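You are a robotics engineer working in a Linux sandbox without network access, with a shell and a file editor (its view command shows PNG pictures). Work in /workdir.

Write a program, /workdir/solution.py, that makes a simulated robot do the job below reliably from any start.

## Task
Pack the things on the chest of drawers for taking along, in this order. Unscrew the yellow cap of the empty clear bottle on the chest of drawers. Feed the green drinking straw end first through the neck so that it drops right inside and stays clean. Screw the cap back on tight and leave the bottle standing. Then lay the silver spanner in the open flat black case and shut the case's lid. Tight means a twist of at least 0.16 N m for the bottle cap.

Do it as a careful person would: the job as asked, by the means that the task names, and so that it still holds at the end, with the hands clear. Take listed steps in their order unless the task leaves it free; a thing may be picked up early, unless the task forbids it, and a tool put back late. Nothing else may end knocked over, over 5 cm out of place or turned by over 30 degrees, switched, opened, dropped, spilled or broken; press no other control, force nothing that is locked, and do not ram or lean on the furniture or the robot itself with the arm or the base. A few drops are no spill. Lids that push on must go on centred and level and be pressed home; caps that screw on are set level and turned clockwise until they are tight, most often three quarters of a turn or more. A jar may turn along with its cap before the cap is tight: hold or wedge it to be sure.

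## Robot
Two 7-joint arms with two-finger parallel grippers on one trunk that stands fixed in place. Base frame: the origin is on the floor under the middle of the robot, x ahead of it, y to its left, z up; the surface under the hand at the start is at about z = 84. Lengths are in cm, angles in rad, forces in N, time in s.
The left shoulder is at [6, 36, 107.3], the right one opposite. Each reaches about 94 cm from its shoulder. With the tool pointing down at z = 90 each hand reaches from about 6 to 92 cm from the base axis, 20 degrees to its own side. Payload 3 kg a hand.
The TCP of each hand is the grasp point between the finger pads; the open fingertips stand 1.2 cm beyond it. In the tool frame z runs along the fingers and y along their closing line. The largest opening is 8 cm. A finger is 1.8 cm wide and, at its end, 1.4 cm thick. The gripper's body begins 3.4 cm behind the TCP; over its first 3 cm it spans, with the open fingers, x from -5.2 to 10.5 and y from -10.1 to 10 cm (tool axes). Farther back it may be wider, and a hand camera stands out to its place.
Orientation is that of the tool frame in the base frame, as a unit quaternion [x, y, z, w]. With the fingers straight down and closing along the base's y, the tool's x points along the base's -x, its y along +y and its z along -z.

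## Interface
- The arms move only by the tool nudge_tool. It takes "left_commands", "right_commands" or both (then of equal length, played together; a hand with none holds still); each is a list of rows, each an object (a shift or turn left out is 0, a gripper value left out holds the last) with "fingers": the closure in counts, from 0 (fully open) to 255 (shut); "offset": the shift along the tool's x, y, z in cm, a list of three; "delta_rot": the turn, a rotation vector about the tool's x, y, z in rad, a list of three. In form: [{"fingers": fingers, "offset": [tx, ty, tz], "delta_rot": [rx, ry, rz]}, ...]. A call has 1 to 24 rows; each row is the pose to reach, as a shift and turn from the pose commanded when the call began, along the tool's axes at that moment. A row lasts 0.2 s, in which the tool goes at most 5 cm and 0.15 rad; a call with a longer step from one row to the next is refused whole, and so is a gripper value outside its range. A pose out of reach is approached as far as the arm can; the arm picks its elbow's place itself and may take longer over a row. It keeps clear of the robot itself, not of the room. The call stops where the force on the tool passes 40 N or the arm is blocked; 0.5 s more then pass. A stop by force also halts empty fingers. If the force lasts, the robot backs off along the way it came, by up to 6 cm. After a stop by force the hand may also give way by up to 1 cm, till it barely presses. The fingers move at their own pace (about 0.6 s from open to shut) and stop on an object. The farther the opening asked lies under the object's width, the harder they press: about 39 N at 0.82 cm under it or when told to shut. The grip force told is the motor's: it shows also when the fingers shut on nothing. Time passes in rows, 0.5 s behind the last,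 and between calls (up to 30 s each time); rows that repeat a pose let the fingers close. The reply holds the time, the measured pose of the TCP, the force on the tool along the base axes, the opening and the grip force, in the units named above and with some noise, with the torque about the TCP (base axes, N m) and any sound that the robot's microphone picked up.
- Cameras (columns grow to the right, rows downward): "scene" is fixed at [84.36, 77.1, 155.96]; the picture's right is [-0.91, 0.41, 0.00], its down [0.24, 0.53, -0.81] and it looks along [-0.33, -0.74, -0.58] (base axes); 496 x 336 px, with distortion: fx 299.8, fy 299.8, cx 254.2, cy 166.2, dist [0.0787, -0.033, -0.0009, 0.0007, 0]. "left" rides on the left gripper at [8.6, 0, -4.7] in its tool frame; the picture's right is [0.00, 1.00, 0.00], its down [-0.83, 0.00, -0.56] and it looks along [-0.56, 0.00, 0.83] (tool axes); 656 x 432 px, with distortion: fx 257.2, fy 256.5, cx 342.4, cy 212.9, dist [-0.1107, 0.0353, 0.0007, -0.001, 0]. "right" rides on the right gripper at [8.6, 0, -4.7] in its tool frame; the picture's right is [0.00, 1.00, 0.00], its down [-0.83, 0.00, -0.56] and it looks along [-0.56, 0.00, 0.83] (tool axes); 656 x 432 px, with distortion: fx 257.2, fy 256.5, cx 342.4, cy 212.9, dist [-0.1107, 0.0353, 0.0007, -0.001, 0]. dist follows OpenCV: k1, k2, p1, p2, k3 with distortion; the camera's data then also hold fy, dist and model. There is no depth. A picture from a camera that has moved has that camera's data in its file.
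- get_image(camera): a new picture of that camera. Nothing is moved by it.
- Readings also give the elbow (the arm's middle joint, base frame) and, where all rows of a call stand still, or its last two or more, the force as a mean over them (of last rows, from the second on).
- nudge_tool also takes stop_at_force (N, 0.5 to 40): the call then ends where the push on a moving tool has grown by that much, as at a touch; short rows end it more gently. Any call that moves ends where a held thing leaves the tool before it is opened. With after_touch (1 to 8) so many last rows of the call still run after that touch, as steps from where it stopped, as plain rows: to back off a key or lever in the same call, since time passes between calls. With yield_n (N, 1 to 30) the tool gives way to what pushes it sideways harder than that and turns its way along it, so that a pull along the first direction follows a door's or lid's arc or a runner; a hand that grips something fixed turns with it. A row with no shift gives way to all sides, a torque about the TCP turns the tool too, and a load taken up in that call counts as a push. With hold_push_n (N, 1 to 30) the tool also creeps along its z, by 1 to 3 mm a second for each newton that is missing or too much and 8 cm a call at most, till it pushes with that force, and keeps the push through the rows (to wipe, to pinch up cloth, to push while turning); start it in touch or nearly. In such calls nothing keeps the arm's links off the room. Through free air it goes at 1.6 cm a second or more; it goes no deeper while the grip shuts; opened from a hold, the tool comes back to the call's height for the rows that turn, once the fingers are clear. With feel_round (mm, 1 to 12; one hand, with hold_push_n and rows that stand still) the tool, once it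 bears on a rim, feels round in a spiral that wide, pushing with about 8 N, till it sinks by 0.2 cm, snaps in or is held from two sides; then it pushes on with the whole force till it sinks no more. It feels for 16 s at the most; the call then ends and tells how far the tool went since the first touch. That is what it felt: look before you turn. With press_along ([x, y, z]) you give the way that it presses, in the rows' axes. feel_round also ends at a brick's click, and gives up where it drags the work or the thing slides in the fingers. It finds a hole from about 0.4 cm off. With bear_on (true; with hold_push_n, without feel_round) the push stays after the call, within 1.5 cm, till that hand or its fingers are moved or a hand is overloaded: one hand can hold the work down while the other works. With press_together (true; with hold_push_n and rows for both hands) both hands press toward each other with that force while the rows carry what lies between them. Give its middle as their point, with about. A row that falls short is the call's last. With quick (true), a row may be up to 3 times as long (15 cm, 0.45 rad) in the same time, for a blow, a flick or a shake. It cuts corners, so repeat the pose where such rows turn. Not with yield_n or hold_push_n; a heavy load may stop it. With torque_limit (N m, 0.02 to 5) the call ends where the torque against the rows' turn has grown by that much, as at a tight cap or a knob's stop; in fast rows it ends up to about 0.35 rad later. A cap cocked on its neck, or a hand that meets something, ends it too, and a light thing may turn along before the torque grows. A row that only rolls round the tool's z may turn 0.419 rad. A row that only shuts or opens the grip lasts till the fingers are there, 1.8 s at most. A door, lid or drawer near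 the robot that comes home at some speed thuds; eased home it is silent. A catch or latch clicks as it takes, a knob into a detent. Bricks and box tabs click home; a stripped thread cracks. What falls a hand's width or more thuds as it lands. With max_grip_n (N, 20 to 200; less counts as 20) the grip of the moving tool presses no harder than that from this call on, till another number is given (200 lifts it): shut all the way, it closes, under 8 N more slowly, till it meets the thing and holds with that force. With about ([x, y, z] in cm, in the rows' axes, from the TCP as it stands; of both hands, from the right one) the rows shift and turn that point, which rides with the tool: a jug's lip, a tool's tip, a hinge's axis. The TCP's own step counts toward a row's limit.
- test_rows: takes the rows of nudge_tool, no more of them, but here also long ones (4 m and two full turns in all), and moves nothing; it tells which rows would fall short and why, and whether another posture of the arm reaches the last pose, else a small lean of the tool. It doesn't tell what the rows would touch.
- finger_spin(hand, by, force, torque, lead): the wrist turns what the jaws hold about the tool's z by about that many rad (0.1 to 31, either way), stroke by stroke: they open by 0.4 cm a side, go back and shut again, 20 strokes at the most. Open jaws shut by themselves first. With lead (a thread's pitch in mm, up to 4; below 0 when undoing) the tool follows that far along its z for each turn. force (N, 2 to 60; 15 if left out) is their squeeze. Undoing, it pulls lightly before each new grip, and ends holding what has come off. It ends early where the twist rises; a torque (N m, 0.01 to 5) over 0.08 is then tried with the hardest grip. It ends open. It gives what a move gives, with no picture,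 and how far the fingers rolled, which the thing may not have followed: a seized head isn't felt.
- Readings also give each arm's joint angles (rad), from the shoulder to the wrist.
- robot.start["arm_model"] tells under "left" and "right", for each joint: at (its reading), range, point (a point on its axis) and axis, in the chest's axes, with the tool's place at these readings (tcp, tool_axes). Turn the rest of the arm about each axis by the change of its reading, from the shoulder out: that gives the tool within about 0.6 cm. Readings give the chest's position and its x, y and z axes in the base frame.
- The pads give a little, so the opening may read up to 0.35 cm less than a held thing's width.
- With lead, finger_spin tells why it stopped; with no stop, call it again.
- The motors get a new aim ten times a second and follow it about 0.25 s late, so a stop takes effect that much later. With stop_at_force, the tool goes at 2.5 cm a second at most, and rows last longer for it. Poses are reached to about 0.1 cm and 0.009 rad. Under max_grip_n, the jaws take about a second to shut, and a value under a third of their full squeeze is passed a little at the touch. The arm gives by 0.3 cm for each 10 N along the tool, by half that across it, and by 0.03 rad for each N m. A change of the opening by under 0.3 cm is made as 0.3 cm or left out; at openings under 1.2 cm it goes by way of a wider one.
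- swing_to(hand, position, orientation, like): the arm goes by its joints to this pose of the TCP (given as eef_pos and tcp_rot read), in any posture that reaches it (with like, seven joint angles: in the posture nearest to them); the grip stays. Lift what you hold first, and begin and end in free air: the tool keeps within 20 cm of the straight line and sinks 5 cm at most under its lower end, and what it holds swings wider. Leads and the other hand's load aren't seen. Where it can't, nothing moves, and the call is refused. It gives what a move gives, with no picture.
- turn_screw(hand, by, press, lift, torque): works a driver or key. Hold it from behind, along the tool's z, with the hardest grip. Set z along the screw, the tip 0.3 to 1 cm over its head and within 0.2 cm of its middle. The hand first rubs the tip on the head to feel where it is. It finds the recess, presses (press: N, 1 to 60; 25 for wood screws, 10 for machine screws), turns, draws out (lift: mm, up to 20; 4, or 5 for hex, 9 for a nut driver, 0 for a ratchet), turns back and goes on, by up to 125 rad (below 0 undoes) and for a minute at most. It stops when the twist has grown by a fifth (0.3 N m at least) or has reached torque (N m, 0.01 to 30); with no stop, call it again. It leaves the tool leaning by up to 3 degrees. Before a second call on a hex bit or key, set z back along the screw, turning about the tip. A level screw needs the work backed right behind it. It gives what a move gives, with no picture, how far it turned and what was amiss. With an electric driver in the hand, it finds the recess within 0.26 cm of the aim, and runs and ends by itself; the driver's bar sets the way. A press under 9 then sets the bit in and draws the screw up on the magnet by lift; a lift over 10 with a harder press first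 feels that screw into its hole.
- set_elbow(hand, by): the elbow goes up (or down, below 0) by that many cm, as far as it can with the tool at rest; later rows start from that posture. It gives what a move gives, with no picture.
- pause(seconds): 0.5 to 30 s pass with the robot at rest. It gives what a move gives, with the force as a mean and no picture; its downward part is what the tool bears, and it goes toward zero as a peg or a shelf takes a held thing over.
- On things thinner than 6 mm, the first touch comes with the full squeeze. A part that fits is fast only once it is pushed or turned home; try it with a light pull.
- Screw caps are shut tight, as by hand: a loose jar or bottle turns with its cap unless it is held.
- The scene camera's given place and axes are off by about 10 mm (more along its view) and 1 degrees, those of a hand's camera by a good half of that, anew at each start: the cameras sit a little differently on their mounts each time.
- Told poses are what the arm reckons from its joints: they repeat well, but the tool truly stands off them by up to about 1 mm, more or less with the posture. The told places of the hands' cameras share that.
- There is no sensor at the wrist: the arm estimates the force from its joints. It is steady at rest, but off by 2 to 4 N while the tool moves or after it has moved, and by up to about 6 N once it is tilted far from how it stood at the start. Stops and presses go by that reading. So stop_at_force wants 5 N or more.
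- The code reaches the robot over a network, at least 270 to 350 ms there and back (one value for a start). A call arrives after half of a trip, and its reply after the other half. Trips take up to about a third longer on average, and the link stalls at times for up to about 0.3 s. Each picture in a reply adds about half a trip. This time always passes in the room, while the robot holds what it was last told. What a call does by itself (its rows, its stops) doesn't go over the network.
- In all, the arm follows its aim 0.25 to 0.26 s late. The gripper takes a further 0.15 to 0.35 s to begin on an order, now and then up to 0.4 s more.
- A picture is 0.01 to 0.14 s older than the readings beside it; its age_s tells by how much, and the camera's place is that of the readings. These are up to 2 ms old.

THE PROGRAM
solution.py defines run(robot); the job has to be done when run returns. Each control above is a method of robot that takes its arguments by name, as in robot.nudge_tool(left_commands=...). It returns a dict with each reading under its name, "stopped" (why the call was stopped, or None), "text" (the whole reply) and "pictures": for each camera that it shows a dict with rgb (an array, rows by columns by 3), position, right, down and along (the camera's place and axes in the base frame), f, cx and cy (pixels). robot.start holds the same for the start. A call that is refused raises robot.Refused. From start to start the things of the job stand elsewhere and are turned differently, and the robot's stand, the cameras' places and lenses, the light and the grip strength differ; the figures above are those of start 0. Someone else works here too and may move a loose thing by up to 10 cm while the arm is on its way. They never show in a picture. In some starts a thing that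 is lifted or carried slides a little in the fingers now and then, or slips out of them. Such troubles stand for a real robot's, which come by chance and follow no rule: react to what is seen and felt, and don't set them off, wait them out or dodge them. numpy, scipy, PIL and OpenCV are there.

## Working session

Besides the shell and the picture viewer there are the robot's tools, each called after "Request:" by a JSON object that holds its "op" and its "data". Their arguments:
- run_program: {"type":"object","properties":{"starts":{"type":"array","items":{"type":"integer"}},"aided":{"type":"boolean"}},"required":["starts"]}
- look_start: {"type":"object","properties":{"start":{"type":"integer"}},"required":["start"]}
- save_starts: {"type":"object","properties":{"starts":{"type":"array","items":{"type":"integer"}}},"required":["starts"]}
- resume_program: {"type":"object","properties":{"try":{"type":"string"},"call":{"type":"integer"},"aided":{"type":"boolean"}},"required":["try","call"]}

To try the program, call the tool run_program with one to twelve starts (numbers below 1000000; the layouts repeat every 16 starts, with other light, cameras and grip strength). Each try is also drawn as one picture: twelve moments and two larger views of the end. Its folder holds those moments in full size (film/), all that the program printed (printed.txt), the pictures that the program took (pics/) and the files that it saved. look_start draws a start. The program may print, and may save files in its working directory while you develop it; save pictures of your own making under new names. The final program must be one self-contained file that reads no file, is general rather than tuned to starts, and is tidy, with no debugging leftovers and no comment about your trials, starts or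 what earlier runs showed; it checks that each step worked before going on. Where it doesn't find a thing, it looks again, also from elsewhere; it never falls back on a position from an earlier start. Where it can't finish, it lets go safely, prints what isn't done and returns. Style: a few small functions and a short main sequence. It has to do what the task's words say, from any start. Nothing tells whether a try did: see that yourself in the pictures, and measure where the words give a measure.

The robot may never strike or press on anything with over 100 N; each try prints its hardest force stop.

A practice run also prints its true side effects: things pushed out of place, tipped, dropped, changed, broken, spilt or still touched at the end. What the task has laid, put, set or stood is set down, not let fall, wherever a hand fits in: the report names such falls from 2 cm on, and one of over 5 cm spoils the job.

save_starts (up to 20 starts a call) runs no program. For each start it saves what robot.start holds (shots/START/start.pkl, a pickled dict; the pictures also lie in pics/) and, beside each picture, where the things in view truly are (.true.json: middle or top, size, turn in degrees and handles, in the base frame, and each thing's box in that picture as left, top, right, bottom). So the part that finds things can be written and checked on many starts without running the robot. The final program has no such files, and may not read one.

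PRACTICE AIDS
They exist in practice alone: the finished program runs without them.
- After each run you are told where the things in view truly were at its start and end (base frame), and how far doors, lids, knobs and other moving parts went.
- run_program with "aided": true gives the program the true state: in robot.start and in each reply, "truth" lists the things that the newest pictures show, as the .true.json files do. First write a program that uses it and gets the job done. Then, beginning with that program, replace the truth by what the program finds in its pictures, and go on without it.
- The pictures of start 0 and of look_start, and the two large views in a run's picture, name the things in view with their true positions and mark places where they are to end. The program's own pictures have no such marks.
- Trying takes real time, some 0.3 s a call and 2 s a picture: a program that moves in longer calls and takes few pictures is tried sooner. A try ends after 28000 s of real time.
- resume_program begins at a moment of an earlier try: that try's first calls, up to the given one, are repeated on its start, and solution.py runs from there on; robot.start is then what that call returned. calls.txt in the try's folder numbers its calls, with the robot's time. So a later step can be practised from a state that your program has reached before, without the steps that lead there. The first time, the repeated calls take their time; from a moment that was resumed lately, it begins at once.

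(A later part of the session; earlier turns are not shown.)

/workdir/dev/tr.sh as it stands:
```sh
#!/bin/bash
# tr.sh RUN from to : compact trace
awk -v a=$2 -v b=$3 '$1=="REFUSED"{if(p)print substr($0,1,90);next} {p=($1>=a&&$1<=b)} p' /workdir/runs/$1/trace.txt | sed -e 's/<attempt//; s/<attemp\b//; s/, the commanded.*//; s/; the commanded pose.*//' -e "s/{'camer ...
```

Request:
{"op": "run_program", "data": {"starts": [0,1,2,3,4,5,6,8], "aided": true}}

```text
start 0: the program ran to its end; ended at 326 s after 163 calls; force stops 0; side effects: none; picture: runs/054_start0/film.png
truly, at the start (base frame, cm): empty bottle middle [65.0, 5.4, 95.2], turned 145.0 degrees; drinking straw middle [74.0, 24.5, 84.3], turned 135.0 degrees; spare bottle top [65.0, 5.4, 84.4], turned 145.0 degrees; spanner middle [58.5, 18.2, 84.3], turned 62.0 degrees; tool case top [56.5, -10.4, 84.4], turned -119.0 degrees; tool case lid middle [65.6, -15.4, 92.8], turned to 115.0 degrees (shut 0.0, open 115.0); bottle cap middle [65.0, 5.4, 106.0], turned 145.0 degrees
truly, at the end (base frame, cm): 
truly, parts that move: tool case lid turns from 0 (shut) to 115 (open) degrees: 115 at the start, 115 to 115 on the way, 115 at the end; desk fan vanes turns from 0 (shut) to 180 (open) degrees: 0 at the start, 0 to 0 on the way, 0 at the end; top chest drawer slides from 0 (shut) to 343 (open) mm: 0 at the start, 0 to 0 on the way, 0 at the end; desk fan speed dial turns from 0 (shut) to 120 (open) degrees: 0 at the start, 0 to 0 on the way, 0 at the end; second chest drawer slides from 0 (shut) to 343 (open) mm: 0 at the start, 0 to 0 on the way, 0 at the end
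INJECT drop cap [ 50.58  -2.89 123.51]
screw_cap_on: the cap has slipped out of the hand
screw_cap_on: no hand can get at the cap
screw_cap_on: no hand can get at the cap
screw_cap_on: no hand can get at the cap
screw_cap_on: no hand can get at the cap
screw_cap_on: no hand can get at the cap
screw_cap_on: no hand can get at the cap
screw_cap_on: no hand can get at the cap
Not done: screw_cap_on, put_bottle_back, lay_spanner, put_case_back, lower_lid, latch_lid, put_case_back, put_bottle_back

start 1: the program ran to its end; ended at 646 s after 267 calls; force stops 0; side effects: spare bottle was pushed out of place; picture: runs/054_start1/film.png
truly, at the start (base frame, cm): empty bottle middle [83.2, -7.7, 95.2], turned -27.0 degrees; drinking straw middle [77.6, 21.0, 84.3], turned 135.0 degrees; spare bottle top [83.2, -7.7, 84.4], turned -27.0 degrees; spanner middle [41.7, -4.8, 84.3], turned -120.0 degrees; tool case top [58.3, -17.0, 84.4], turned -40.0 degrees; tool case lid middle [65.0, -9.1, 92.8], turned to 115.0 degrees (shut 0.0, open 115.0)
truly, at the end (base frame, cm): empty bottle middle [58.9, 4.3, 95.2], turned -3.0 degrees; drinking straw middle [59.2, 5.1, 95.1], turned 178.0 degrees; spare bottle top [58.9, 4.3, 84.4], turned -3.0 degrees; spanner middle [41.7, -4.8, 84.3], turned -120.0 degrees; tool case top [58.3, -17.0, 84.4], turned -40.0 degrees; tool case lid middle [65.0, -9.1, 92.8], turned to 115.0 degrees (shut 0.0, open 115.0); bottle cap middle [58.9, 4.4, 106.4], turned -86.0 degrees; tool case middle [58.3, -17.0, 85.7], turned -40.0 degrees; top chest drawer middle [73.9, 11.0, 71.4], slid to 0.0 (shut 0.0, open 34.3); desk fan vanes middle [95.3, 22.6, 110.5], turned to 0.0 degrees (shut 0.0, open 180.0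); desk fan plug middle [98.8, -5.5, 104.0], turned -135.0 degrees; desk fan middle [98.7, 20.2, 103.9], turned -125.0 degrees
truly, parts that move: tool case lid turns from 0 (shut) to 115 (open) degrees: 115 at the start, 115 to 115 on the way, 115 at the end; desk fan vanes turns from 0 (shut) to 180 (open) degrees: 0 at the start, 0 to 0 on the way, 0 at the end; top chest drawer slides from 0 (shut) to 343 (open) mm: 0 at the start, 0 to 0 on the way, 0 at the end; desk fan speed dial turns from 0 (shut) to 120 (open) degrees: 0 at the start, 0 to 0 on the way, 0 at the end; second chest drawer slides from 0 (shut) to 343 (open) mm: 0 at the start, 0 to 0 on the way, 0 at the end
INJECT drop cap [ 58.46   5.93 112.92]
screw_cap_on: the cap has slipped out of the hand
screw_cap_on: the cap has not come off (it turns too hard, or the strokes slip, at about 1.05 N m)
screw_cap_on: the cap has not come off (it turns too hard, or the strokes slip, at about 1.03 N m)
screw_cap_on: the cap has not come off (it turns too hard, or the strokes slip, at about 1.13 N m)
screw_cap_on: the cap has not come off (it turns too hard, or the strokes slip, at about 1.09 N m)
screw_cap_on: the cap has not come off (it turns too hard, or the strokes slip, at about 1.09 N m)
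screw_cap_on: the cap has not come off (it has come off its thread and is still held)
screw_cap_on: the right hand has not got to its aim
Not done: screw_cap_on, put_bottle_back, lay_spanner, put_case_back, lower_lid, latch_lid, put_case_back, put_bottle_back

start 2: the program ran to its end; ended at 418 s after 199 calls; force stops 0; side effects: none; picture: runs/054_start2/film.png
truly, at the start (base frame, cm): empty bottle middle [74.8, -8.8, 95.2], turned 48.0 degrees; drinking straw middle [81.1, 17.5, 84.3], turned 135.0 degrees; spare bottle top [74.8, -8.8, 84.4], turned 48.0 degrees; spanner middle [56.7, -1.0, 84.3], turned 127.0 degrees; tool case top [62.8, -23.9, 84.4], turned 147.0 degrees; tool case lid middle [57.2, -32.6, 92.8], turned to 115.0 degrees (shut 0.0, open 115.0); bottle cap middle [74.8, -8.8, 106.0], turned 48.0 degrees
truly, at the end (base frame, cm): empty bottle middle [74.6, -8.8, 95.2], turned 47.0 degrees; drinking straw middle [74.7, -9.0, 95.1], turned 172.0 degrees; spare bottle top [74.6, -8.8, 84.4], turned 47.0 degrees; spanner middle [56.7, -1.0, 84.3], turned 127.0 degrees; tool case top [62.8, -23.9, 84.4], turned 147.0 degrees; tool case lid middle [57.2, -32.6, 92.8], turned to 115.0 degrees (shut 0.0, open 115.0)
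truly, parts that move: tool case lid turns from 0 (shut) to 115 (open) degrees: 115 at the start, 115 to 115 on the way, 115 at the end; desk fan vanes turns from 0 (shut) to 180 (open) degrees: 0 at the start, 0 to 0 on the way, 0 at the end; top chest drawer slides from 0 (shut) to 343 (open) mm: 0 at the start, 0 to 0 on the way, 0 at the end; desk fan speed dial turns from 0 (shut) to 120 (open) degrees: 0 at the start, 0 to 0 on the way, 0 at the end
INJECT drop cap [ 71.42 -10.01 119.72]
screw_cap_on: the cap has slipped out of the hand
screw_cap_on: no hand can get at the cap
screw_cap_on: no hand can get at the cap
screw_cap_on: no hand can get at the cap
screw_cap_on: no hand can get at the cap
screw_cap_on: no hand can get at the cap
screw_cap_on: no hand can get at the cap
screw_cap_on: no hand can get at the cap
Not done: screw_cap_on, put_bottle_back, lay_spanner, put_case_back, lower_lid, latch_lid, put_case_back, put_bottle_back

start 3: the program ran to its end; ended at 547 s after 264 calls; force stops 0; side effects: spare bottle/cap on the floor; picture: runs/054_start3/film.png
truly, at the start (base frame, cm): empty bottle middle [58.3, 11.4, 95.2], turned -76.0 degrees; drinking straw middle [77.6, 21.0, 84.3], turned 135.0 degrees; spare bottle top [58.3, 11.4, 84.4], turned -76.0 degrees; spanner middle [44.3, -4.1, 84.3], turned -121.0 degrees; tool case top [67.8, -9.7, 84.4], turned 36.0 degrees; tool case lid middle [61.8, -1.3, 92.8], turned to 115.0 degrees (shut 0.0, open 115.0); bottle cap middle [58.3, 11.4, 106.0], turned -76.0 degrees
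truly, at the end (base frame, cm): empty bottle middle [57.1, 6.7, 95.2], turned -75.0 degrees; drinking straw middle [57.2, 6.7, 95.1], turned 160.0 degrees; spare bottle top [57.1, 6.7, 84.4], turned -75.0 degrees; spanner middle [44.3, -4.1, 84.3], turned -121.0 degrees; tool case top [67.8, -9.7, 84.4], turned 36.0 degrees; tool case lid middle [61.8, -1.3, 92.8], turned to 115.0 degrees (shut 0.0, open 115.0); tool case middle [67.8, -9.7, 85.7], turned 36.0 degrees; desk fan vanes middle [95.3, 22.6, 110.5], turned to 0.0 degrees (shut 0.0, open 180.0); desk fan speed dial middle [92.9, 24.3, 88.7], turned to 0.0 degrees (shut 0.0, open 120.0); top chest drawer middle [73.9, 11.0, 71.4], slid to 0.0 (shut 0.0, open 34.3); desk fan middle [98.7, 20.2, 103.9], turned -125.0 degrees; desk fan plug middle [98.8, -5.5, 104.0], turned -135.0 degrees
truly, parts that move: tool case lid turns from 0 (shut) to 115 (open) degrees: 115 at the start, 115 to 115 on the way, 115 at the end; desk fan vanes turns from 0 (shut) to 180 (open) degrees: 0 at the start, 0 to 0 on the way, 0 at the end; top chest drawer slides from 0 (shut) to 343 (open) mm: 0 at the start, 0 to 0 on the way, 0 at the end; desk fan speed dial turns from 0 (shut) to 120 (open) degrees: 0 at the start, 0 to 0 on the way, 0 at the end; second chest drawer slides from 0 (shut) to 343 (open) mm: 0 at the start, 0 to 0 on the way, 0 at the end
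INJECT drop cap [ 57.12   6.87 112.98]
screw_cap_on: the cap has slipped out of the hand
screw_cap_on: the cap is not to be seen
screw_cap_on: the cap is not to be seen
screw_cap_on: the cap is not to be seen
screw_cap_on: the cap is not to be seen
screw_cap_on: the cap is not to be seen
screw_cap_on: the cap is not to be seen
screw_cap_on: the cap is not to be seen
Not done: screw_cap_on, put_bottle_back, lay_spanner, put_case_back, lower_lid, latch_lid, put_case_back, put_bottle_back

start 4: the program ran to its end; ended at 500 s after 239 calls; force stops 0; side effects: spare bottle/cap on the floor; picture: runs/054_start4/film.png
truly, at the start (base frame, cm): empty bottle middle [69.3, 3.0, 95.2], turned 24.0 degrees; drinking straw middle [77.6, 21.0, 84.3], turned 135.0 degrees; spare bottle top [69.3, 3.0, 84.4], turned 24.0 degrees; spanner middle [55.2, -2.3, 84.3], turned 41.0 degrees; tool case top [65.5, -15.2, 84.4], turned -55.0 degrees; tool case lid middle [74.0, -9.2, 92.8], turned to 115.0 degrees (shut 0.0, open 115.0); bottle cap middle [69.3, 3.0, 106.0], turned 24.0 degrees
truly, at the end (base frame, cm): empty bottle middle [69.2, 2.9, 95.2], turned 25.0 degrees; drinking straw middle [69.3, 3.2, 95.1], turned 172.0 degrees; spare bottle top [69.2, 2.9, 84.4], turned 25.0 degrees; spanner middle [55.2, -2.3, 84.3], turned 41.0 degrees; tool case top [65.5, -15.2, 84.4], turned -55.0 degrees; tool case lid middle [74.0, -9.2, 92.8], turned to 115.0 degrees (shut 0.0, open 115.0); desk fan vanes middle [95.3, 22.6, 110.5], turned to 0.0 degrees (shut 0.0, open 180.0); tool case middle [65.5, -15.2, 85.7], turned -55.0 degrees; top chest drawer middle [73.9, 11.0, 71.4], slid to 0.0 (shut 0.0, open 34.3); desk fan speed dial middle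 [92.9, 24.3, 88.7], turned to 0.0 degrees (shut 0.0, open 120.0); desk fan middle [98.7, 20.2, 103.9], turned -125.0 degrees; desk fan plug middle [98.8, -5.5, 104.0], turned -135.0 degrees
truly, parts that move: tool case lid turns from 0 (shut) to 115 (open) degrees: 115 at the start, 115 to 115 on the way, 115 at the end; desk fan vanes turns from 0 (shut) to 180 (open) degrees: 0 at the start, 0 to 0 on the way, 0 at the end; top chest drawer slides from 0 (shut) to 343 (open) mm: 0 at the start, 0 to 0 on the way, 0 at the end; desk fan speed dial turns from 0 (shut) to 120 (open) degrees: 0 at the start, 0 to 0 on the way, 0 at the end; second chest drawer slides from 0 (shut) to 343 (open) mm: 0 at the start, 0 to 0 on the way, 0 at the end
INJECT drop cap [ 55.19  -5.47 123.68]
screw_cap_on: the cap has slipped out of the hand
screw_cap_on: the cap is not to be seen
screw_cap_on: the cap is not to be seen
screw_cap_on: the cap is not to be seen
screw_cap_on: the cap is not to be seen
screw_cap_on: the cap is not to be seen
screw_cap_on: the cap is not to be seen
screw_cap_on: the cap is not to be seen
Not done: screw_cap_on, put_bottle_back, lay_spanner, put_case_back, lower_lid, latch_lid, put_case_back, put_bottle_back

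start 5: the program ran to its end; ended at 518 s after 263 calls; force stops 0; side effects: spare bottle/cap was dropped, not set down; picture: runs/054_start5/film.png
truly, at the start (base frame, cm): empty bottle middle [70.6, 0.2, 95.2], turned 111.0 degrees; drinking straw middle [74.0, 24.5, 84.3], turned 135.0 degrees; spare bottle top [70.6, 0.2, 84.4], turned 111.0 degrees; spanner middle [54.9, 4.3, 84.3], turned 67.0 degrees; tool case top [60.0, -18.6, 84.4], turned 16.0 degrees; tool case lid middle [57.1, -8.7, 92.8], turned to 115.0 degrees (shut 0.0, open 115.0); bottle cap middle [70.6, 0.2, 106.0], turned 111.0 degrees
truly, at the end (base frame, cm): empty bottle middle [70.7, 0.2, 95.2], turned 112.0 degrees; drinking straw middle [70.6, 0.2, 95.1], turned -172.0 degrees; spare bottle top [70.7, 0.2, 84.4], turned 112.0 degrees; spanner middle [54.9, 4.3, 84.3], turned 67.0 degrees; tool case top [60.0, -18.6, 84.4], turned 16.0 degrees; tool case lid middle [57.1, -8.7, 92.8], turned to 115.0 degrees (shut 0.0, open 115.0); desk fan vanes middle [91.7, 26.1, 110.5], turned to 0.0 degrees (shut 0.0, open 180.0); top chest drawer middle [70.3, 14.5, 71.4], slid to 0.0 (shut 0.0, open 34.3); desk fan speed dial middle [89.4, 27.8, 88.7], turned to 0.0 degrees (shut 0.0, open 120.0); desk fan middle [95.2, 23.8, 103.9], turned -125.0 degrees; desk fan plug middle [95.3, -1.9, 104.0], turned -135.0 degrees; tool case middle [60.0, -18.6, 85.7], turned 16.0 degrees; bottle cap middle [60.3, -20.6, 85.1], turned 123.0 degrees
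truly, parts that move: tool case lid turns from 0 (shut) to 115 (open) degrees: 115 at the start, 115 to 115 on the way, 115 at the end; desk fan vanes turns from 0 (shut) to 180 (open) degrees: 0 at the start, 0 to 0 on the way, 0 at the end; top chest drawer slides from 0 (shut) to 343 (open) mm: 0 at the start, 0 to 0 on the way, 0 at the end; desk fan speed dial turns from 0 (shut) to 120 (open) degrees: 0 at the start, 0 to 0 on the way, 0 at the end; second chest drawer slides from 0 (shut) to 343 (open) mm: 0 at the start, 0 to 0 on the way, 0 at the end
INJECT drop cap [ 62.24  -5.72 121.13]
screw_cap_on: the cap has slipped out of the hand
screw_cap_on: the cap is not to be seen
screw_cap_on: the cap is not to be seen
screw_cap_on: the cap is not to be seen
screw_cap_on: the cap is not to be seen
screw_cap_on: the cap is not to be seen
screw_cap_on: the cap is not to be seen
screw_cap_on: the cap is not to be seen
Not done: screw_cap_on, put_bottle_back, lay_spanner, put_case_back, lower_lid, latch_lid, put_case_back, put_bottle_back

start 6: the program ran to its end; ended at 763 s after 357 calls; force stops 0; side effects: spare bottle/cap was dropped, not set down; spanner was dropped, not set down; picture: runs/054_start6/film.png
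truly, at the start (base frame, cm): empty bottle middle [63.6, 16.3, 95.2], turned 95.0 degrees; drinking straw middle [77.6, 21.0, 84.3], turned 135.0 degrees; spare bottle top [63.6, 16.3, 84.4], turned 95.0 degrees; spanner middle [55.2, 1.3, 84.3], turned 65.0 degrees; tool case top [64.9, -19.9, 84.4], turned 73.0 degrees; tool case lid middle [55.0, -16.9, 92.8], turned to 115.0 degrees (shut 0.0, open 115.0); bottle cap middle [63.6, 16.3, 106.0], turned 95.0 degrees
truly, at the end (base frame, cm): empty bottle middle [63.7, 16.1, 95.2], turned 89.0 degrees; drinking straw middle [63.2, 16.1, 95.1], turned 167.0 degrees; spare bottle top [63.7, 16.1, 84.4], turned 89.0 degrees; spanner middle [65.4, -19.9, 84.7], turned -93.0 degrees; tool case top [64.9, -19.9, 84.4], turned 73.0 degrees; tool case lid middle [65.0, -20.0, 88.6], turned to -0.0 degrees (shut 0.0, open 115.0); tool case middle [64.9, -19.9, 85.7], turned 73.0 degrees; desk fan plug middle [98.8, -5.5, 104.0], turned -135.0 degrees; bottle cap middle [63.7, 16.1, 106.0], turned -8.0 degrees; desk fan cord middle [101.4, 0.9, 87.8]; top chest drawer middle [73.9, 11.0, 71.4], slid to 0.0 (shut 0.0, open 34.3)
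truly, parts that move: tool case lid turns from 0 (shut) to 115 (open) degrees: 115 at the start, -0 to 115 on the way, -0 at the end; desk fan vanes turns from 0 (shut) to 180 (open) degrees: 0 at the start, 0 to 0 on the way, 0 at the end; top chest drawer slides from 0 (shut) to 343 (open) mm: 0 at the start, 0 to 0 on the way, 0 at the end; desk fan speed dial turns from 0 (shut) to 120 (open) degrees: 0 at the start, 0 to 0 on the way, 0 at the end; second chest drawer slides from 0 (shut) to 343 (open) mm: 0 at the start, 0 to 0 on the way, 0 at the end
INJECT drop cap [ 50.56  -1.12 124.98]
screw_cap_on: the cap has slipped out of the hand
screw_cap_on: the cap does not go over the neck
lay_spanner: stopped (right hand): the held thing left the tool; the commanded pose is now the measured one
lay_spanner: the spanner is not to be seen
lay_spanner: the hand has missed the spanner
Done.

start 8: the program ran to its end; ended at 663 s after 299 calls; force stops 0; side effects: none; picture: runs/054_start8/film.png
truly, at the start (base frame, cm): empty bottle middle [85.2, -3.5, 95.2], turned 158.0 degrees; drinking straw middle [77.6, 21.0, 84.3], turned 135.0 degrees; spare bottle top [85.2, -3.5, 84.4], turned 158.0 degrees; spanner middle [57.1, 4.9, 84.3], turned -87.0 degrees; tool case top [65.7, -16.2, 84.4], turned -24.0 degrees; tool case lid middle [69.9, -6.8, 92.8], turned to 115.0 degrees (shut 0.0, open 115.0); desk fan vanes middle [95.3, 22.6, 110.5], turned to 0.0 degrees (shut 0.0, open 180.0); bottle cap middle [85.2, -3.5, 106.0], turned 158.0 degrees
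truly, at the end (base frame, cm): empty bottle middle [85.2, -3.7, 95.2], turned 161.0 degrees; drinking straw middle [85.4, -4.0, 95.1], turned 141.0 degrees; spare bottle top [85.2, -3.7, 84.4], turned 161.0 degrees; tool case lid middle [65.6, -16.5, 88.6], turned to -0.0 degrees (shut 0.0, open 115.0); tool case middle [65.6, -16.4, 85.7], turned -24.0 degrees; bottle cap middle [85.2, -3.7, 106.0], turned -3.0 degrees; desk fan plug middle [98.8, -5.5, 104.0], turned -135.0 degrees
truly, parts that move: tool case lid turns from 0 (shut) to 115 (open) degrees: 115 at the start, -0 to 115 on the way, -0 at the end; desk fan vanes turns from 0 (shut) to 180 (open) degrees: 0 at the start, 0 to 0 on the way, 0 at the end; top chest drawer slides from 0 (shut) to 343 (open) mm: 0 at the start, 0 to 0 on the way, 0 at the end; desk fan speed dial turns from 0 (shut) to 120 (open) degrees: 0 at the start, 0 to 0 on the way, 0 at the end; second chest drawer slides from 0 (shut) to 343 (open) mm: 0 at the start, 0 to 0 on the way, 0 at the end
INJECT drop cap [ 61.07 -18.14 125.57]
screw_cap_on: the cap has slipped out of the hand
screw_cap_on: the cap is not to be seen
screw_cap_on: the cap does not go over the neck
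Done.
```

```bash
cd /workdir/dev && grep -n "REFUSED ----" ../runs/054_start6/trace.txt | cut -c1-120; grep -n "left the tool" ../runs/054_start6/trace.txt | cut -c1-60
```

```text
76:REFUSED ---- INJECT drop cap [ 50.56  -1.12 124.98]
119:REFUSED ---- screw_cap_on: the cap has slipped out of the hand
187:REFUSED ---- screw_cap_on: the cap does not go over the neck
264:REFUSED ---- lay_spanner: stopped (right hand): the held thing left the tool; the commanded pose is now the measured
284:REFUSED ---- lay_spanner: the spanner is not to be seen
311:REFUSED ---- lay_spanner: the hand has missed the spanner
364:REFUSED ---- Done.
263:257 t586.4 swing<swing<travel<look<search<look_again<app
264:REFUSED ---- lay_spanner: stopped (right hand): the held
```

```bash
cd /workdir/dev && ./tr.sh 054_start6 238 325 150
```

```text
238 t556.9 swing<swing<travel<look<pick_spanner<lay_spanner R  [56.63,-22.42,113.76] F[-0.1,-0.8,0.5] w7.96 g0.1  dq0.12
239 t556.9 picture<look<pick_spanner<lay_spanner R [56.63,-22.42,113.76] F[-0.1,-0.8,0.5] w7.96 g0.1  pic58
240 t559.9 swing<swing<travel<approach<pick_spanner<lay_spanner R  [55.11,1.26,97.34] F[-0.9,-1.3,0.3] w7.96 g0.0  dq0.03
241 t561.5 move<approach<pick_spanner<lay_spanner R  [55.03,1.15,97.32] F[1.2,-1.8,2.4] w2.3 g0.1 
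242 t561.5 picture<look_again<approach<pick_spanner<lay_spanner R [55.03,1.15,97.32] F[1.2,-1.8,2.4] w2.3 g0.1  pic59
243 t564.0 move<approach<pick_spanner<lay_spanner R  [55.06,1.15,89.33] F[-0.8,-2.0,1.3] w2.3 g0.1 
244 t564.0 picture<look_again<approach<pick_spanner<lay_spanner R [55.06,1.15,89.33] F[-0.8,-2.0,1.3] w2.3 g0.1  pic60
245 t567.1 move<pick_spanner<lay_spanner R  [55.02,0.91,85.38] F[-0.3,-0.9,2.1] w2.3 g0.0 
246 t568.5 grip<pick_spanner<lay_spanner R [55.02,0.9,85.39] F[-0.5,-1.1,2.0] w0.95 g36.5 
247 t570.6 move<take_rod<pick_spanner<lay_spanner R  [55.12,0.92,93.33] F[-0.4,-2.0,0.2] w0.95 g37.2 
248 t573.5 swing<swing<travel<approach<lay_spanner R  [56.39,6.37,103.0] F[0.0,-2.7,1.1] w0.95 g37.7  dq0.00
249 t575.2 swing<swing<travel<approach<lay_spanner R  [75.03,-9.89,93.65] F[-0.2,-1.4,2.4] w0.95 g37.0  dq0.02
250 t576.7 swing<swing<travel<approach<lay_spanner R  [66.14,-19.72,90.27] F[-0.6,-2.9,0.3] w0.95 g36.9  dq0.01
251 t577.7 move<approach<lay_spanner R  [65.98,-19.71,90.29] F[-0.4,-2.0,1.0] w0.95 g37.2 
252 t577.7 picture<look_again<approach<lay_spanner R [65.98,-19.71,90.29] F[-0.4,-2.0,1.0] w0.95 g37.2  pic61
253 t579.5 move<approach<lay_spanner R  [66.13,-18.78,90.0] F[-0.6,-1.3,0.0] w0.95 g36.6 
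254 t579.5 picture<look_again<approach<lay_spanner R [66.13,-18.78,90.0] F[-0.6,-1.3,0.0] w0.95 g36.6  pic62
255 t581.3 move<withdraw<look_again<approach<lay_spanner R  [65.96,-19.76,90.17] F[0.4,-1.5,1.4] w0.95 g37.0 
256 t584.7 swing<swing<travel<look<search<look_again<approach<lay_spann R  [68.47,1.81,97.22] F[-1.6,-1.7,1.6] w0.95 g36.9  dq0.01
257 t586.4 swing<swing<travel<look<search<look_again<approach<lay_spann R  [58.94,4.01,97.47] F[-1.1,-1.0,-0.2] w0.0 g28.7 {stopped: stopped (right ha
REFUSED ---- lay_spanner: stopped (right hand): the held thing left the tool; the commande
258 t587.8 grip<let_go<clear_hands<recover R [58.9,4.19,97.7] F[-1.1,-0.9,1.1] w1.81 g0.0 
259 t590.5 swing<swing<travel<look<search<recover R  [53.3,-12.78,110.47] F[-0.3,-1.3,0.7] w1.81 g0.1  dq0.01
260 t590.5 picture<look<search<recover R [53.3,-12.78,110.47] F[-0.3,-1.3,0.7] w1.81 g0.1  pic63
261 t594.3 swing<swing<travel<look<search<recover R  [61.6,-17.03,117.36] F[-2.4,-0.2,1.8] w1.81 g0.1  dq0.03
262 t594.3 picture<look<search<recover R [61.6,-17.03,117.36] F[-2.4,-0.2,1.8] w1.81 g0.1  pic64
263 t596.7 swing<swing<travel<look<search<recover R  [59.26,-21.07,107.99] F[-0.3,-1.7,0.4] w1.81 g0.1  dq0.00
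264 t596.7 picture<look<search<recover R [59.26,-21.07,107.99] F[-0.3,-1.7,0.4] w1.81 g0.1  pic65
265 t600.9 swing<swing<travel<look<search<recover R  [45.64,6.12,110.46] F[-2.3,-1.1,1.3] w1.81 g0.1  dq0.03
266 t600.9 picture<look<search<recover R [45.64,6.12,110.46] F[-2.3,-1.1,1.3] w1.81 g0.1  pic66
267 t604.6 swing<swing<travel<look<search<recover R  [54.95,5.03,117.36] F[-0.6,-1.0,1.0] w1.81 g0.0  dq0.01
268 t604.6 picture<look<search<recover R [54.95,5.03,117.36] F[-0.6,-1.0,1.0] w1.81 g0.0  pic67
269 t607.2 swing<swing<travel<look<search<recover R  [54.3,0.5,107.99] F[-0.5,-1.6,2.5] w1.81 g0.0  dq0.03
270 t607.2 picture<look<search<recover R [54.3,0.5,107.99] F[-0.5,-1.6,2.5] w1.81 g0.0  pic68
271 t612.2 swing<swing<travel<look<search<recover R  [58.89,-0.09,117.32] F[-1.4,-0.7,-0.6] w1.81 g0.1  dq0.01
272 t612.2 picture<look<search<recover R [58.89,-0.09,117.32] F[-1.4,-0.7,-0.6] w1.81 g0.1  pic69
273 t618.5 swing<swing<travel<look<search<recover R  [57.33,-9.27,110.44] F[-0.6,-2.5,0.4] w1.81 g0.0  dq0.10
274 t618.5 picture<look<search<recover R [57.33,-9.27,110.44] F[-0.6,-2.5,0.4] w1.81 g0.0  pic70
275 t624.6 swing<swing<travel<look<search<recover R  [61.78,-3.02,107.28] F[1.5,-2.9,1.1] w1.81 g0.1  dq0.00
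276 t624.6 picture<look<search<recover R [61.78,-3.02,107.28] F[1.5,-2.9,1.1] w1.81 g0.1  pic71
REFUSED ---- lay_spanner: the spanner is not to be seen
277 t631.3 swing<swing<travel<park<recover R  [52.51,-15.01,121.42] F[-0.8,-0.9,2.0] w1.81 g0.0  dq0.03
278 t632.9 swing<swing<travel<park<recover R  [38.44,-27.99,132.66] F[0.2,-1.4,-0.2] w1.81 g0.0  dq0.02
REFUSED swing_to it found no way there; nothing moved
279 t634.8 swing<swing<travel<park<recover R  [24.98,-37.43,137.56] F[0.8,-1.2,2.4] w1.81 g0.1  dq0.02
280 t635.9 swing<swing<travel<park<recover R  [20.01,-39.89,137.94] F[0.6,-1.3,0.9] w1.81 g0.1  dq0.03
281 t639.2 swing<swing<travel<look<search<recover L  [56.07,17.14,110.59] F[-0.2,1.3,0.6] w7.96 g0.0  dq0.04
282 t639.2 picture<look<search<recover L [56.07,17.14,110.59] F[-0.2,1.3,0.6] w7.96 g0.0  pic72
283 t643.8 swing<swing<travel<look<search<recover L  [58.43,8.08,117.32] F[-0.3,-0.1,0.8] w7.96 g0.1  dq0.01
284 t643.8 picture<look<search<recover L [58.43,8.08,117.32] F[-0.3,-0.1,0.8] w7.96 g0.1  pic73
285 t646.2 swing<swing<travel<look<search<recover L  [53.92,7.05,108.0] F[1.2,-0.4,-0.1] w7.96 g0.1  dq0.01
286 t646.2 picture<look<search<recover L [53.92,7.05,108.0] F[1.2,-0.4,-0.1] w7.96 g0.1  pic74
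287 t650.7 swing<swing<travel<look<search<recover L  [55.09,2.57,117.32] F[1.0,-0.1,2.7] w7.96 g0.0  dq0.01
288 t650.7 picture<look<search<recover L [55.09,2.57,117.32] F[1.0,-0.1,2.7] w7.96 g0.0  pic75
289 t656.0 swing<swing<travel<park<pick_spanner<lay_spanner L  [47.5,37.93,136.85] F[1.5,-1.2,1.2] w7.96 g0.1  dq0.07
290 t658.2 swing<swing<travel<park<pick_spanner<lay_spanner L  [19.93,60.0,137.97] F[-0.9,1.8,1.5] w7.96 g0.1  dq0.52
291 t660.7 swing<swing<travel<look<pick_spanner<lay_spanner R  [29.91,-30.35,133.53] F[-1.1,-0.9,-0.1] w1.81 g0.1  dq0.01
292 t662.9 swing<swing<travel<look<pick_spanner<lay_spanner R  [41.7,-25.76,132.3] F[-1.3,-1.0,1.4] w1.81 g0.1  dq0.02
293 t664.8 swing<swing<travel<look<pick_spanner<lay_spanner R  [56.63,-22.58,113.8] F[0.0,-2.0,2.2] w1.81 g0.2  dq0.03
294 t664.8 picture<look<pick_spanner<lay_spanner R [56.63,-22.58,113.8] F[0.0,-2.0,2.2] w1.81 g0.2  pic76
295 t668.6 swing<swing<travel<approach<pick_spanner<lay_spanner R  [53.02,12.2,97.39] F[-0.3,-1.1,1.4] w1.81 g0.1  dq0.01
296 t670.1 move<approach<pick_spanner<lay_spanner R  [53.16,12.16,97.27] F[-2.0,-1.4,2.3] w2.3 g0.0 
297 t670.1 picture<look_again<approach<pick_spanner<lay_spanner R [53.16,12.16,97.27] F[-2.0,-1.4,2.3] w2.3 g0.0  pic77
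298 t672.5 move<approach<pick_spanner<lay_spanner R  [52.89,12.06,89.38] F[-1.1,-2.7,1.8] w2.3 g0.0 
299 t672.5 picture<look_again<approach<pick_spanner<lay_spanner R [52.89,12.06,89.38] F[-1.1,-2.7,1.8] w2.3 g0.0  pic78
300 t675.4 move<pick_spanner<lay_spanner R  [53.28,12.1,85.36] F[-0.2,-1.4,3.4] w2.3 g0.0 
301 t676.9 grip<pick_spanner<lay_spanner R [53.32,12.08,85.47] F[0.6,-1.3,3.8] w0.0 g28.8 
REFUSED ---- lay_spanner: the hand has missed the spanner
302 t678.3 grip<let_go<clear_hands<recover R [53.3,12.06,85.34] F[-0.5,0.5,1.0] w2.3 g0.0 
303 t680.3 move<withdraw<let_go<clear_hands<recover R  [53.29,12.02,97.28] F[-0.9,-1.8,1.6] w2.3 g0.0 
304 t682.5 swing<swing<travel<look<pick_spanner<lay_spanner R  [56.6,-22.61,113.83] F[-1.5,-2.2,1.6] w2.3 g0.0  dq0.01
305 t682.5 picture<look<pick_spanner<lay_spanner R [56.6,-22.61,113.83] F[-1.5,-2.2,1.6] w2.3 g0.0  pic79
306 t685.4 swing<swing<travel<approach<pick_spanner<lay_spanner R  [51.84,11.68,97.34] F[1.1,-2.1,1.9] w2.3 g0.0  dq0.01
307 t686.5 move<approach<pick_spanner<lay_spanner R  [51.85,11.66,97.34] F[-1.7,-1.9,0.2] w2.3 g0.1 
308 t686.5 picture<look_again<approach<pick_spanner<lay_spanner R [51.85,11.66,97.34] F[-1.7,-1.9,0.2] w2.3 g0.1  pic80
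309 t688.9 move<approach<pick_spanner<lay_spanner R  [51.82,12.14,89.37] F[-0.8,-1.5,3.0] w2.3 g0.1 
310 t688.9 picture<look_again<approach<pick_spanner<lay_spanner R [51.82,12.14,89.37] F[-0.8,-1.5,3.0] w2.3 g0.1  pic81
311 t691.8 move<pick_spanner<lay_spanner R  [52.5,12.21,85.32] F[-0.7,-1.9,0.8] w2.3 g0.1 
312 t693.2 grip<pick_spanner<lay_spanner R [52.49,12.21,85.3] F[-0.6,-1.7,0.7] w0.93 g37.4 
313 t695.2 move<take_rod<pick_spanner<lay_spanner R  [52.43,12.03,93.31] F[-0.2,-3.0,-0.4] w0.93 g37.2 
314 t697.9 swing<swing<travel<approach<lay_spanner R  [47.59,4.15,98.88] F[-0.6,-0.7,0.1] w0.93 g36.5  dq0.05
315 t700.3 swing<swing<travel<approach<lay_spanner R  [68.62,-6.96,99.23] F[-0.6,-0.8,0.1] w0.93 g37.0  dq0.01
316 t701.9 swing<swing<travel<approach<lay_spanner R  [65.65,-19.16,90.4] F[-0.5,-1.7,1.8] w0.93 g37.5  dq0.02
317 t703.7 move<approach<lay_spanner R  [65.77,-19.22,90.4] F[-0.1,0.2,0.4] w0.93 g37.3 
318 t703.7 picture<look_again<approach<lay_spanner R [65.77,-19.22,90.4] F[-0.1,0.2,0.4] w0.93 g37.3  pic82
319 t705.4 move<approach<lay_spanner R  [65.87,-19.04,89.92] F[-1.3,-2.4,1.9] w0.93 g36.7 
320 t705.4 picture<look_again<approach<lay_spanner R [65.87,-19.04,89.92] F[-1.3,-2.4,1.9] w0.93 g36.7  pic83
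321 t707.3 move<lay_spanner R  [65.8,-18.95,87.23] F[-0.4,-2.0,0.5] w0.93 g37.4 
322 t709.8 move<touch<lay_spanner R {stop_at_force: 5} [65.78,-18.9,85.98] F[-1.2,-2.7,1.4] w0.93 g36.9 {stopped: "row 9 (right hand): FORCE
323 t710.9 move<lay_spanner R  [65.77,-18.9,86.36] F[-0.7,-1.6,0.8] w0.93 g37.3 
324 t712.6 grip<let_go<lay_spanner R [65.76,-18.9,86.39] F[0.5,-1.0,-0.7] w1.84 g0.0 
325 t714.6 move<withdraw<let_go<lay_spanner R  [67.72,-19.67,100.31] F[-1.0,-2.5,1.6] w1.84 g0.1 
```

```bash
cd /workdir/dev && ls ../runs/054_start6 && grep -l "left the tool\|slipped" ../runs/0[3-5]*/printed.txt | while read f; do echo $f $(grep -h "left the tool\|slipped\|INJECT" $f | cut -c1-60 | tr '\n' ';'); done | grep -v INJECT; python logs.py 054_start6 "61 62 63 69 77 78" 3 600
```

```text
calls.txt
film
film.png
log.pkls
pics
printed.txt
solution.py
trace.txt
../runs/035_start54/printed.txt lay_spanner: stopped in row 6 (right hand): the held thing l;
../runs/037_start61/printed.txt lay_spanner: stopped in row 6 (right hand): the held thing l;
../runs/037_start62/printed.txt lay_spanner: stopped in row 6 (right hand): the held thing l;
../runs/037_start75/printed.txt lay_spanner: stopped (right hand): the held thing left the t;
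../runs/049_start97/printed.txt lay_spanner: stopped in row 6 (right hand): the held thing l;lay_spanner: stopped in row 4 (right hand): the held thing l;lay_spanner: stopped in row 5 (right hand): the held thing l;
../runs/049_start98/printed.txt lay_spanner: stopped in row 6 (right hand): the held thing l;
../runs/051_start112/printed.txt feed_straw: stopped (right hand): the held thing left the to;Traceback (most recent call last):
  File "/workdir/dev/logs.py", line 28, in <module>
    log=readlog(sys.argv[1]); idx=eval(sys.argv[2]) if len(sys.argv)>2 else range(len(log))
                                  ~~~~^^^^^^^^^^^^^
  File "<string>", line 1
    61 62 63 69 77 78
       ^^
SyntaxError: invalid syntax
```

View /workdir/dev/s.png

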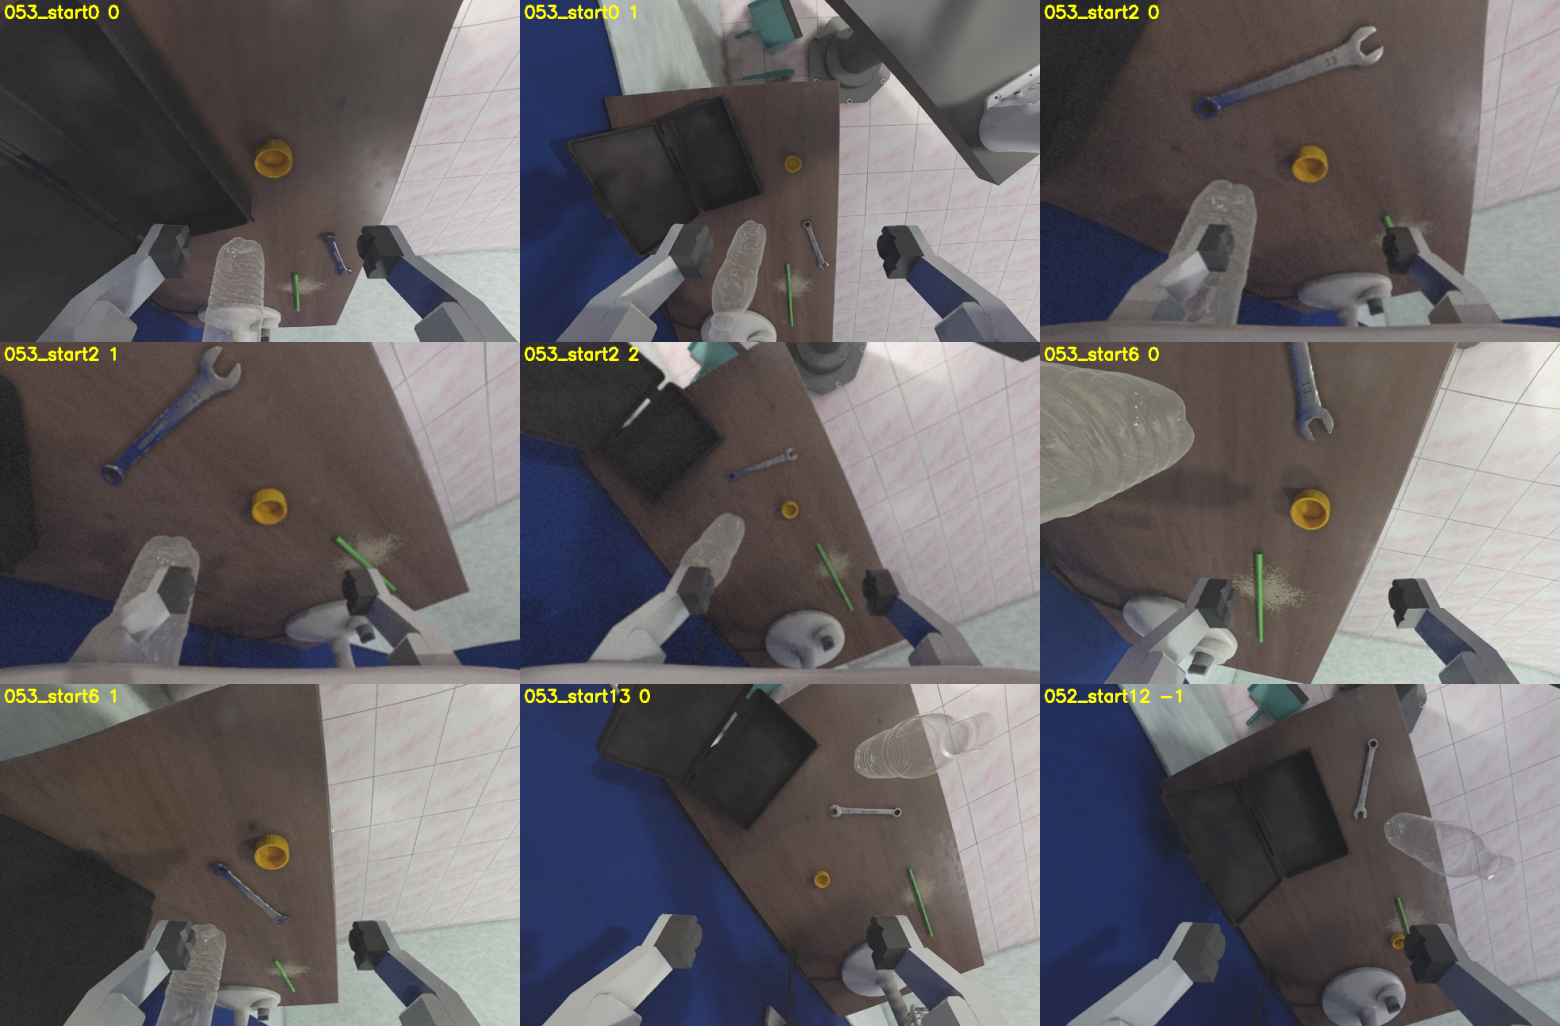

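```bash
cd /workdir/dev && python logs.py 054_start6 "[61,62,63,69,77,78]" 3 600 >/dev/null
```

```text
(no output)
```

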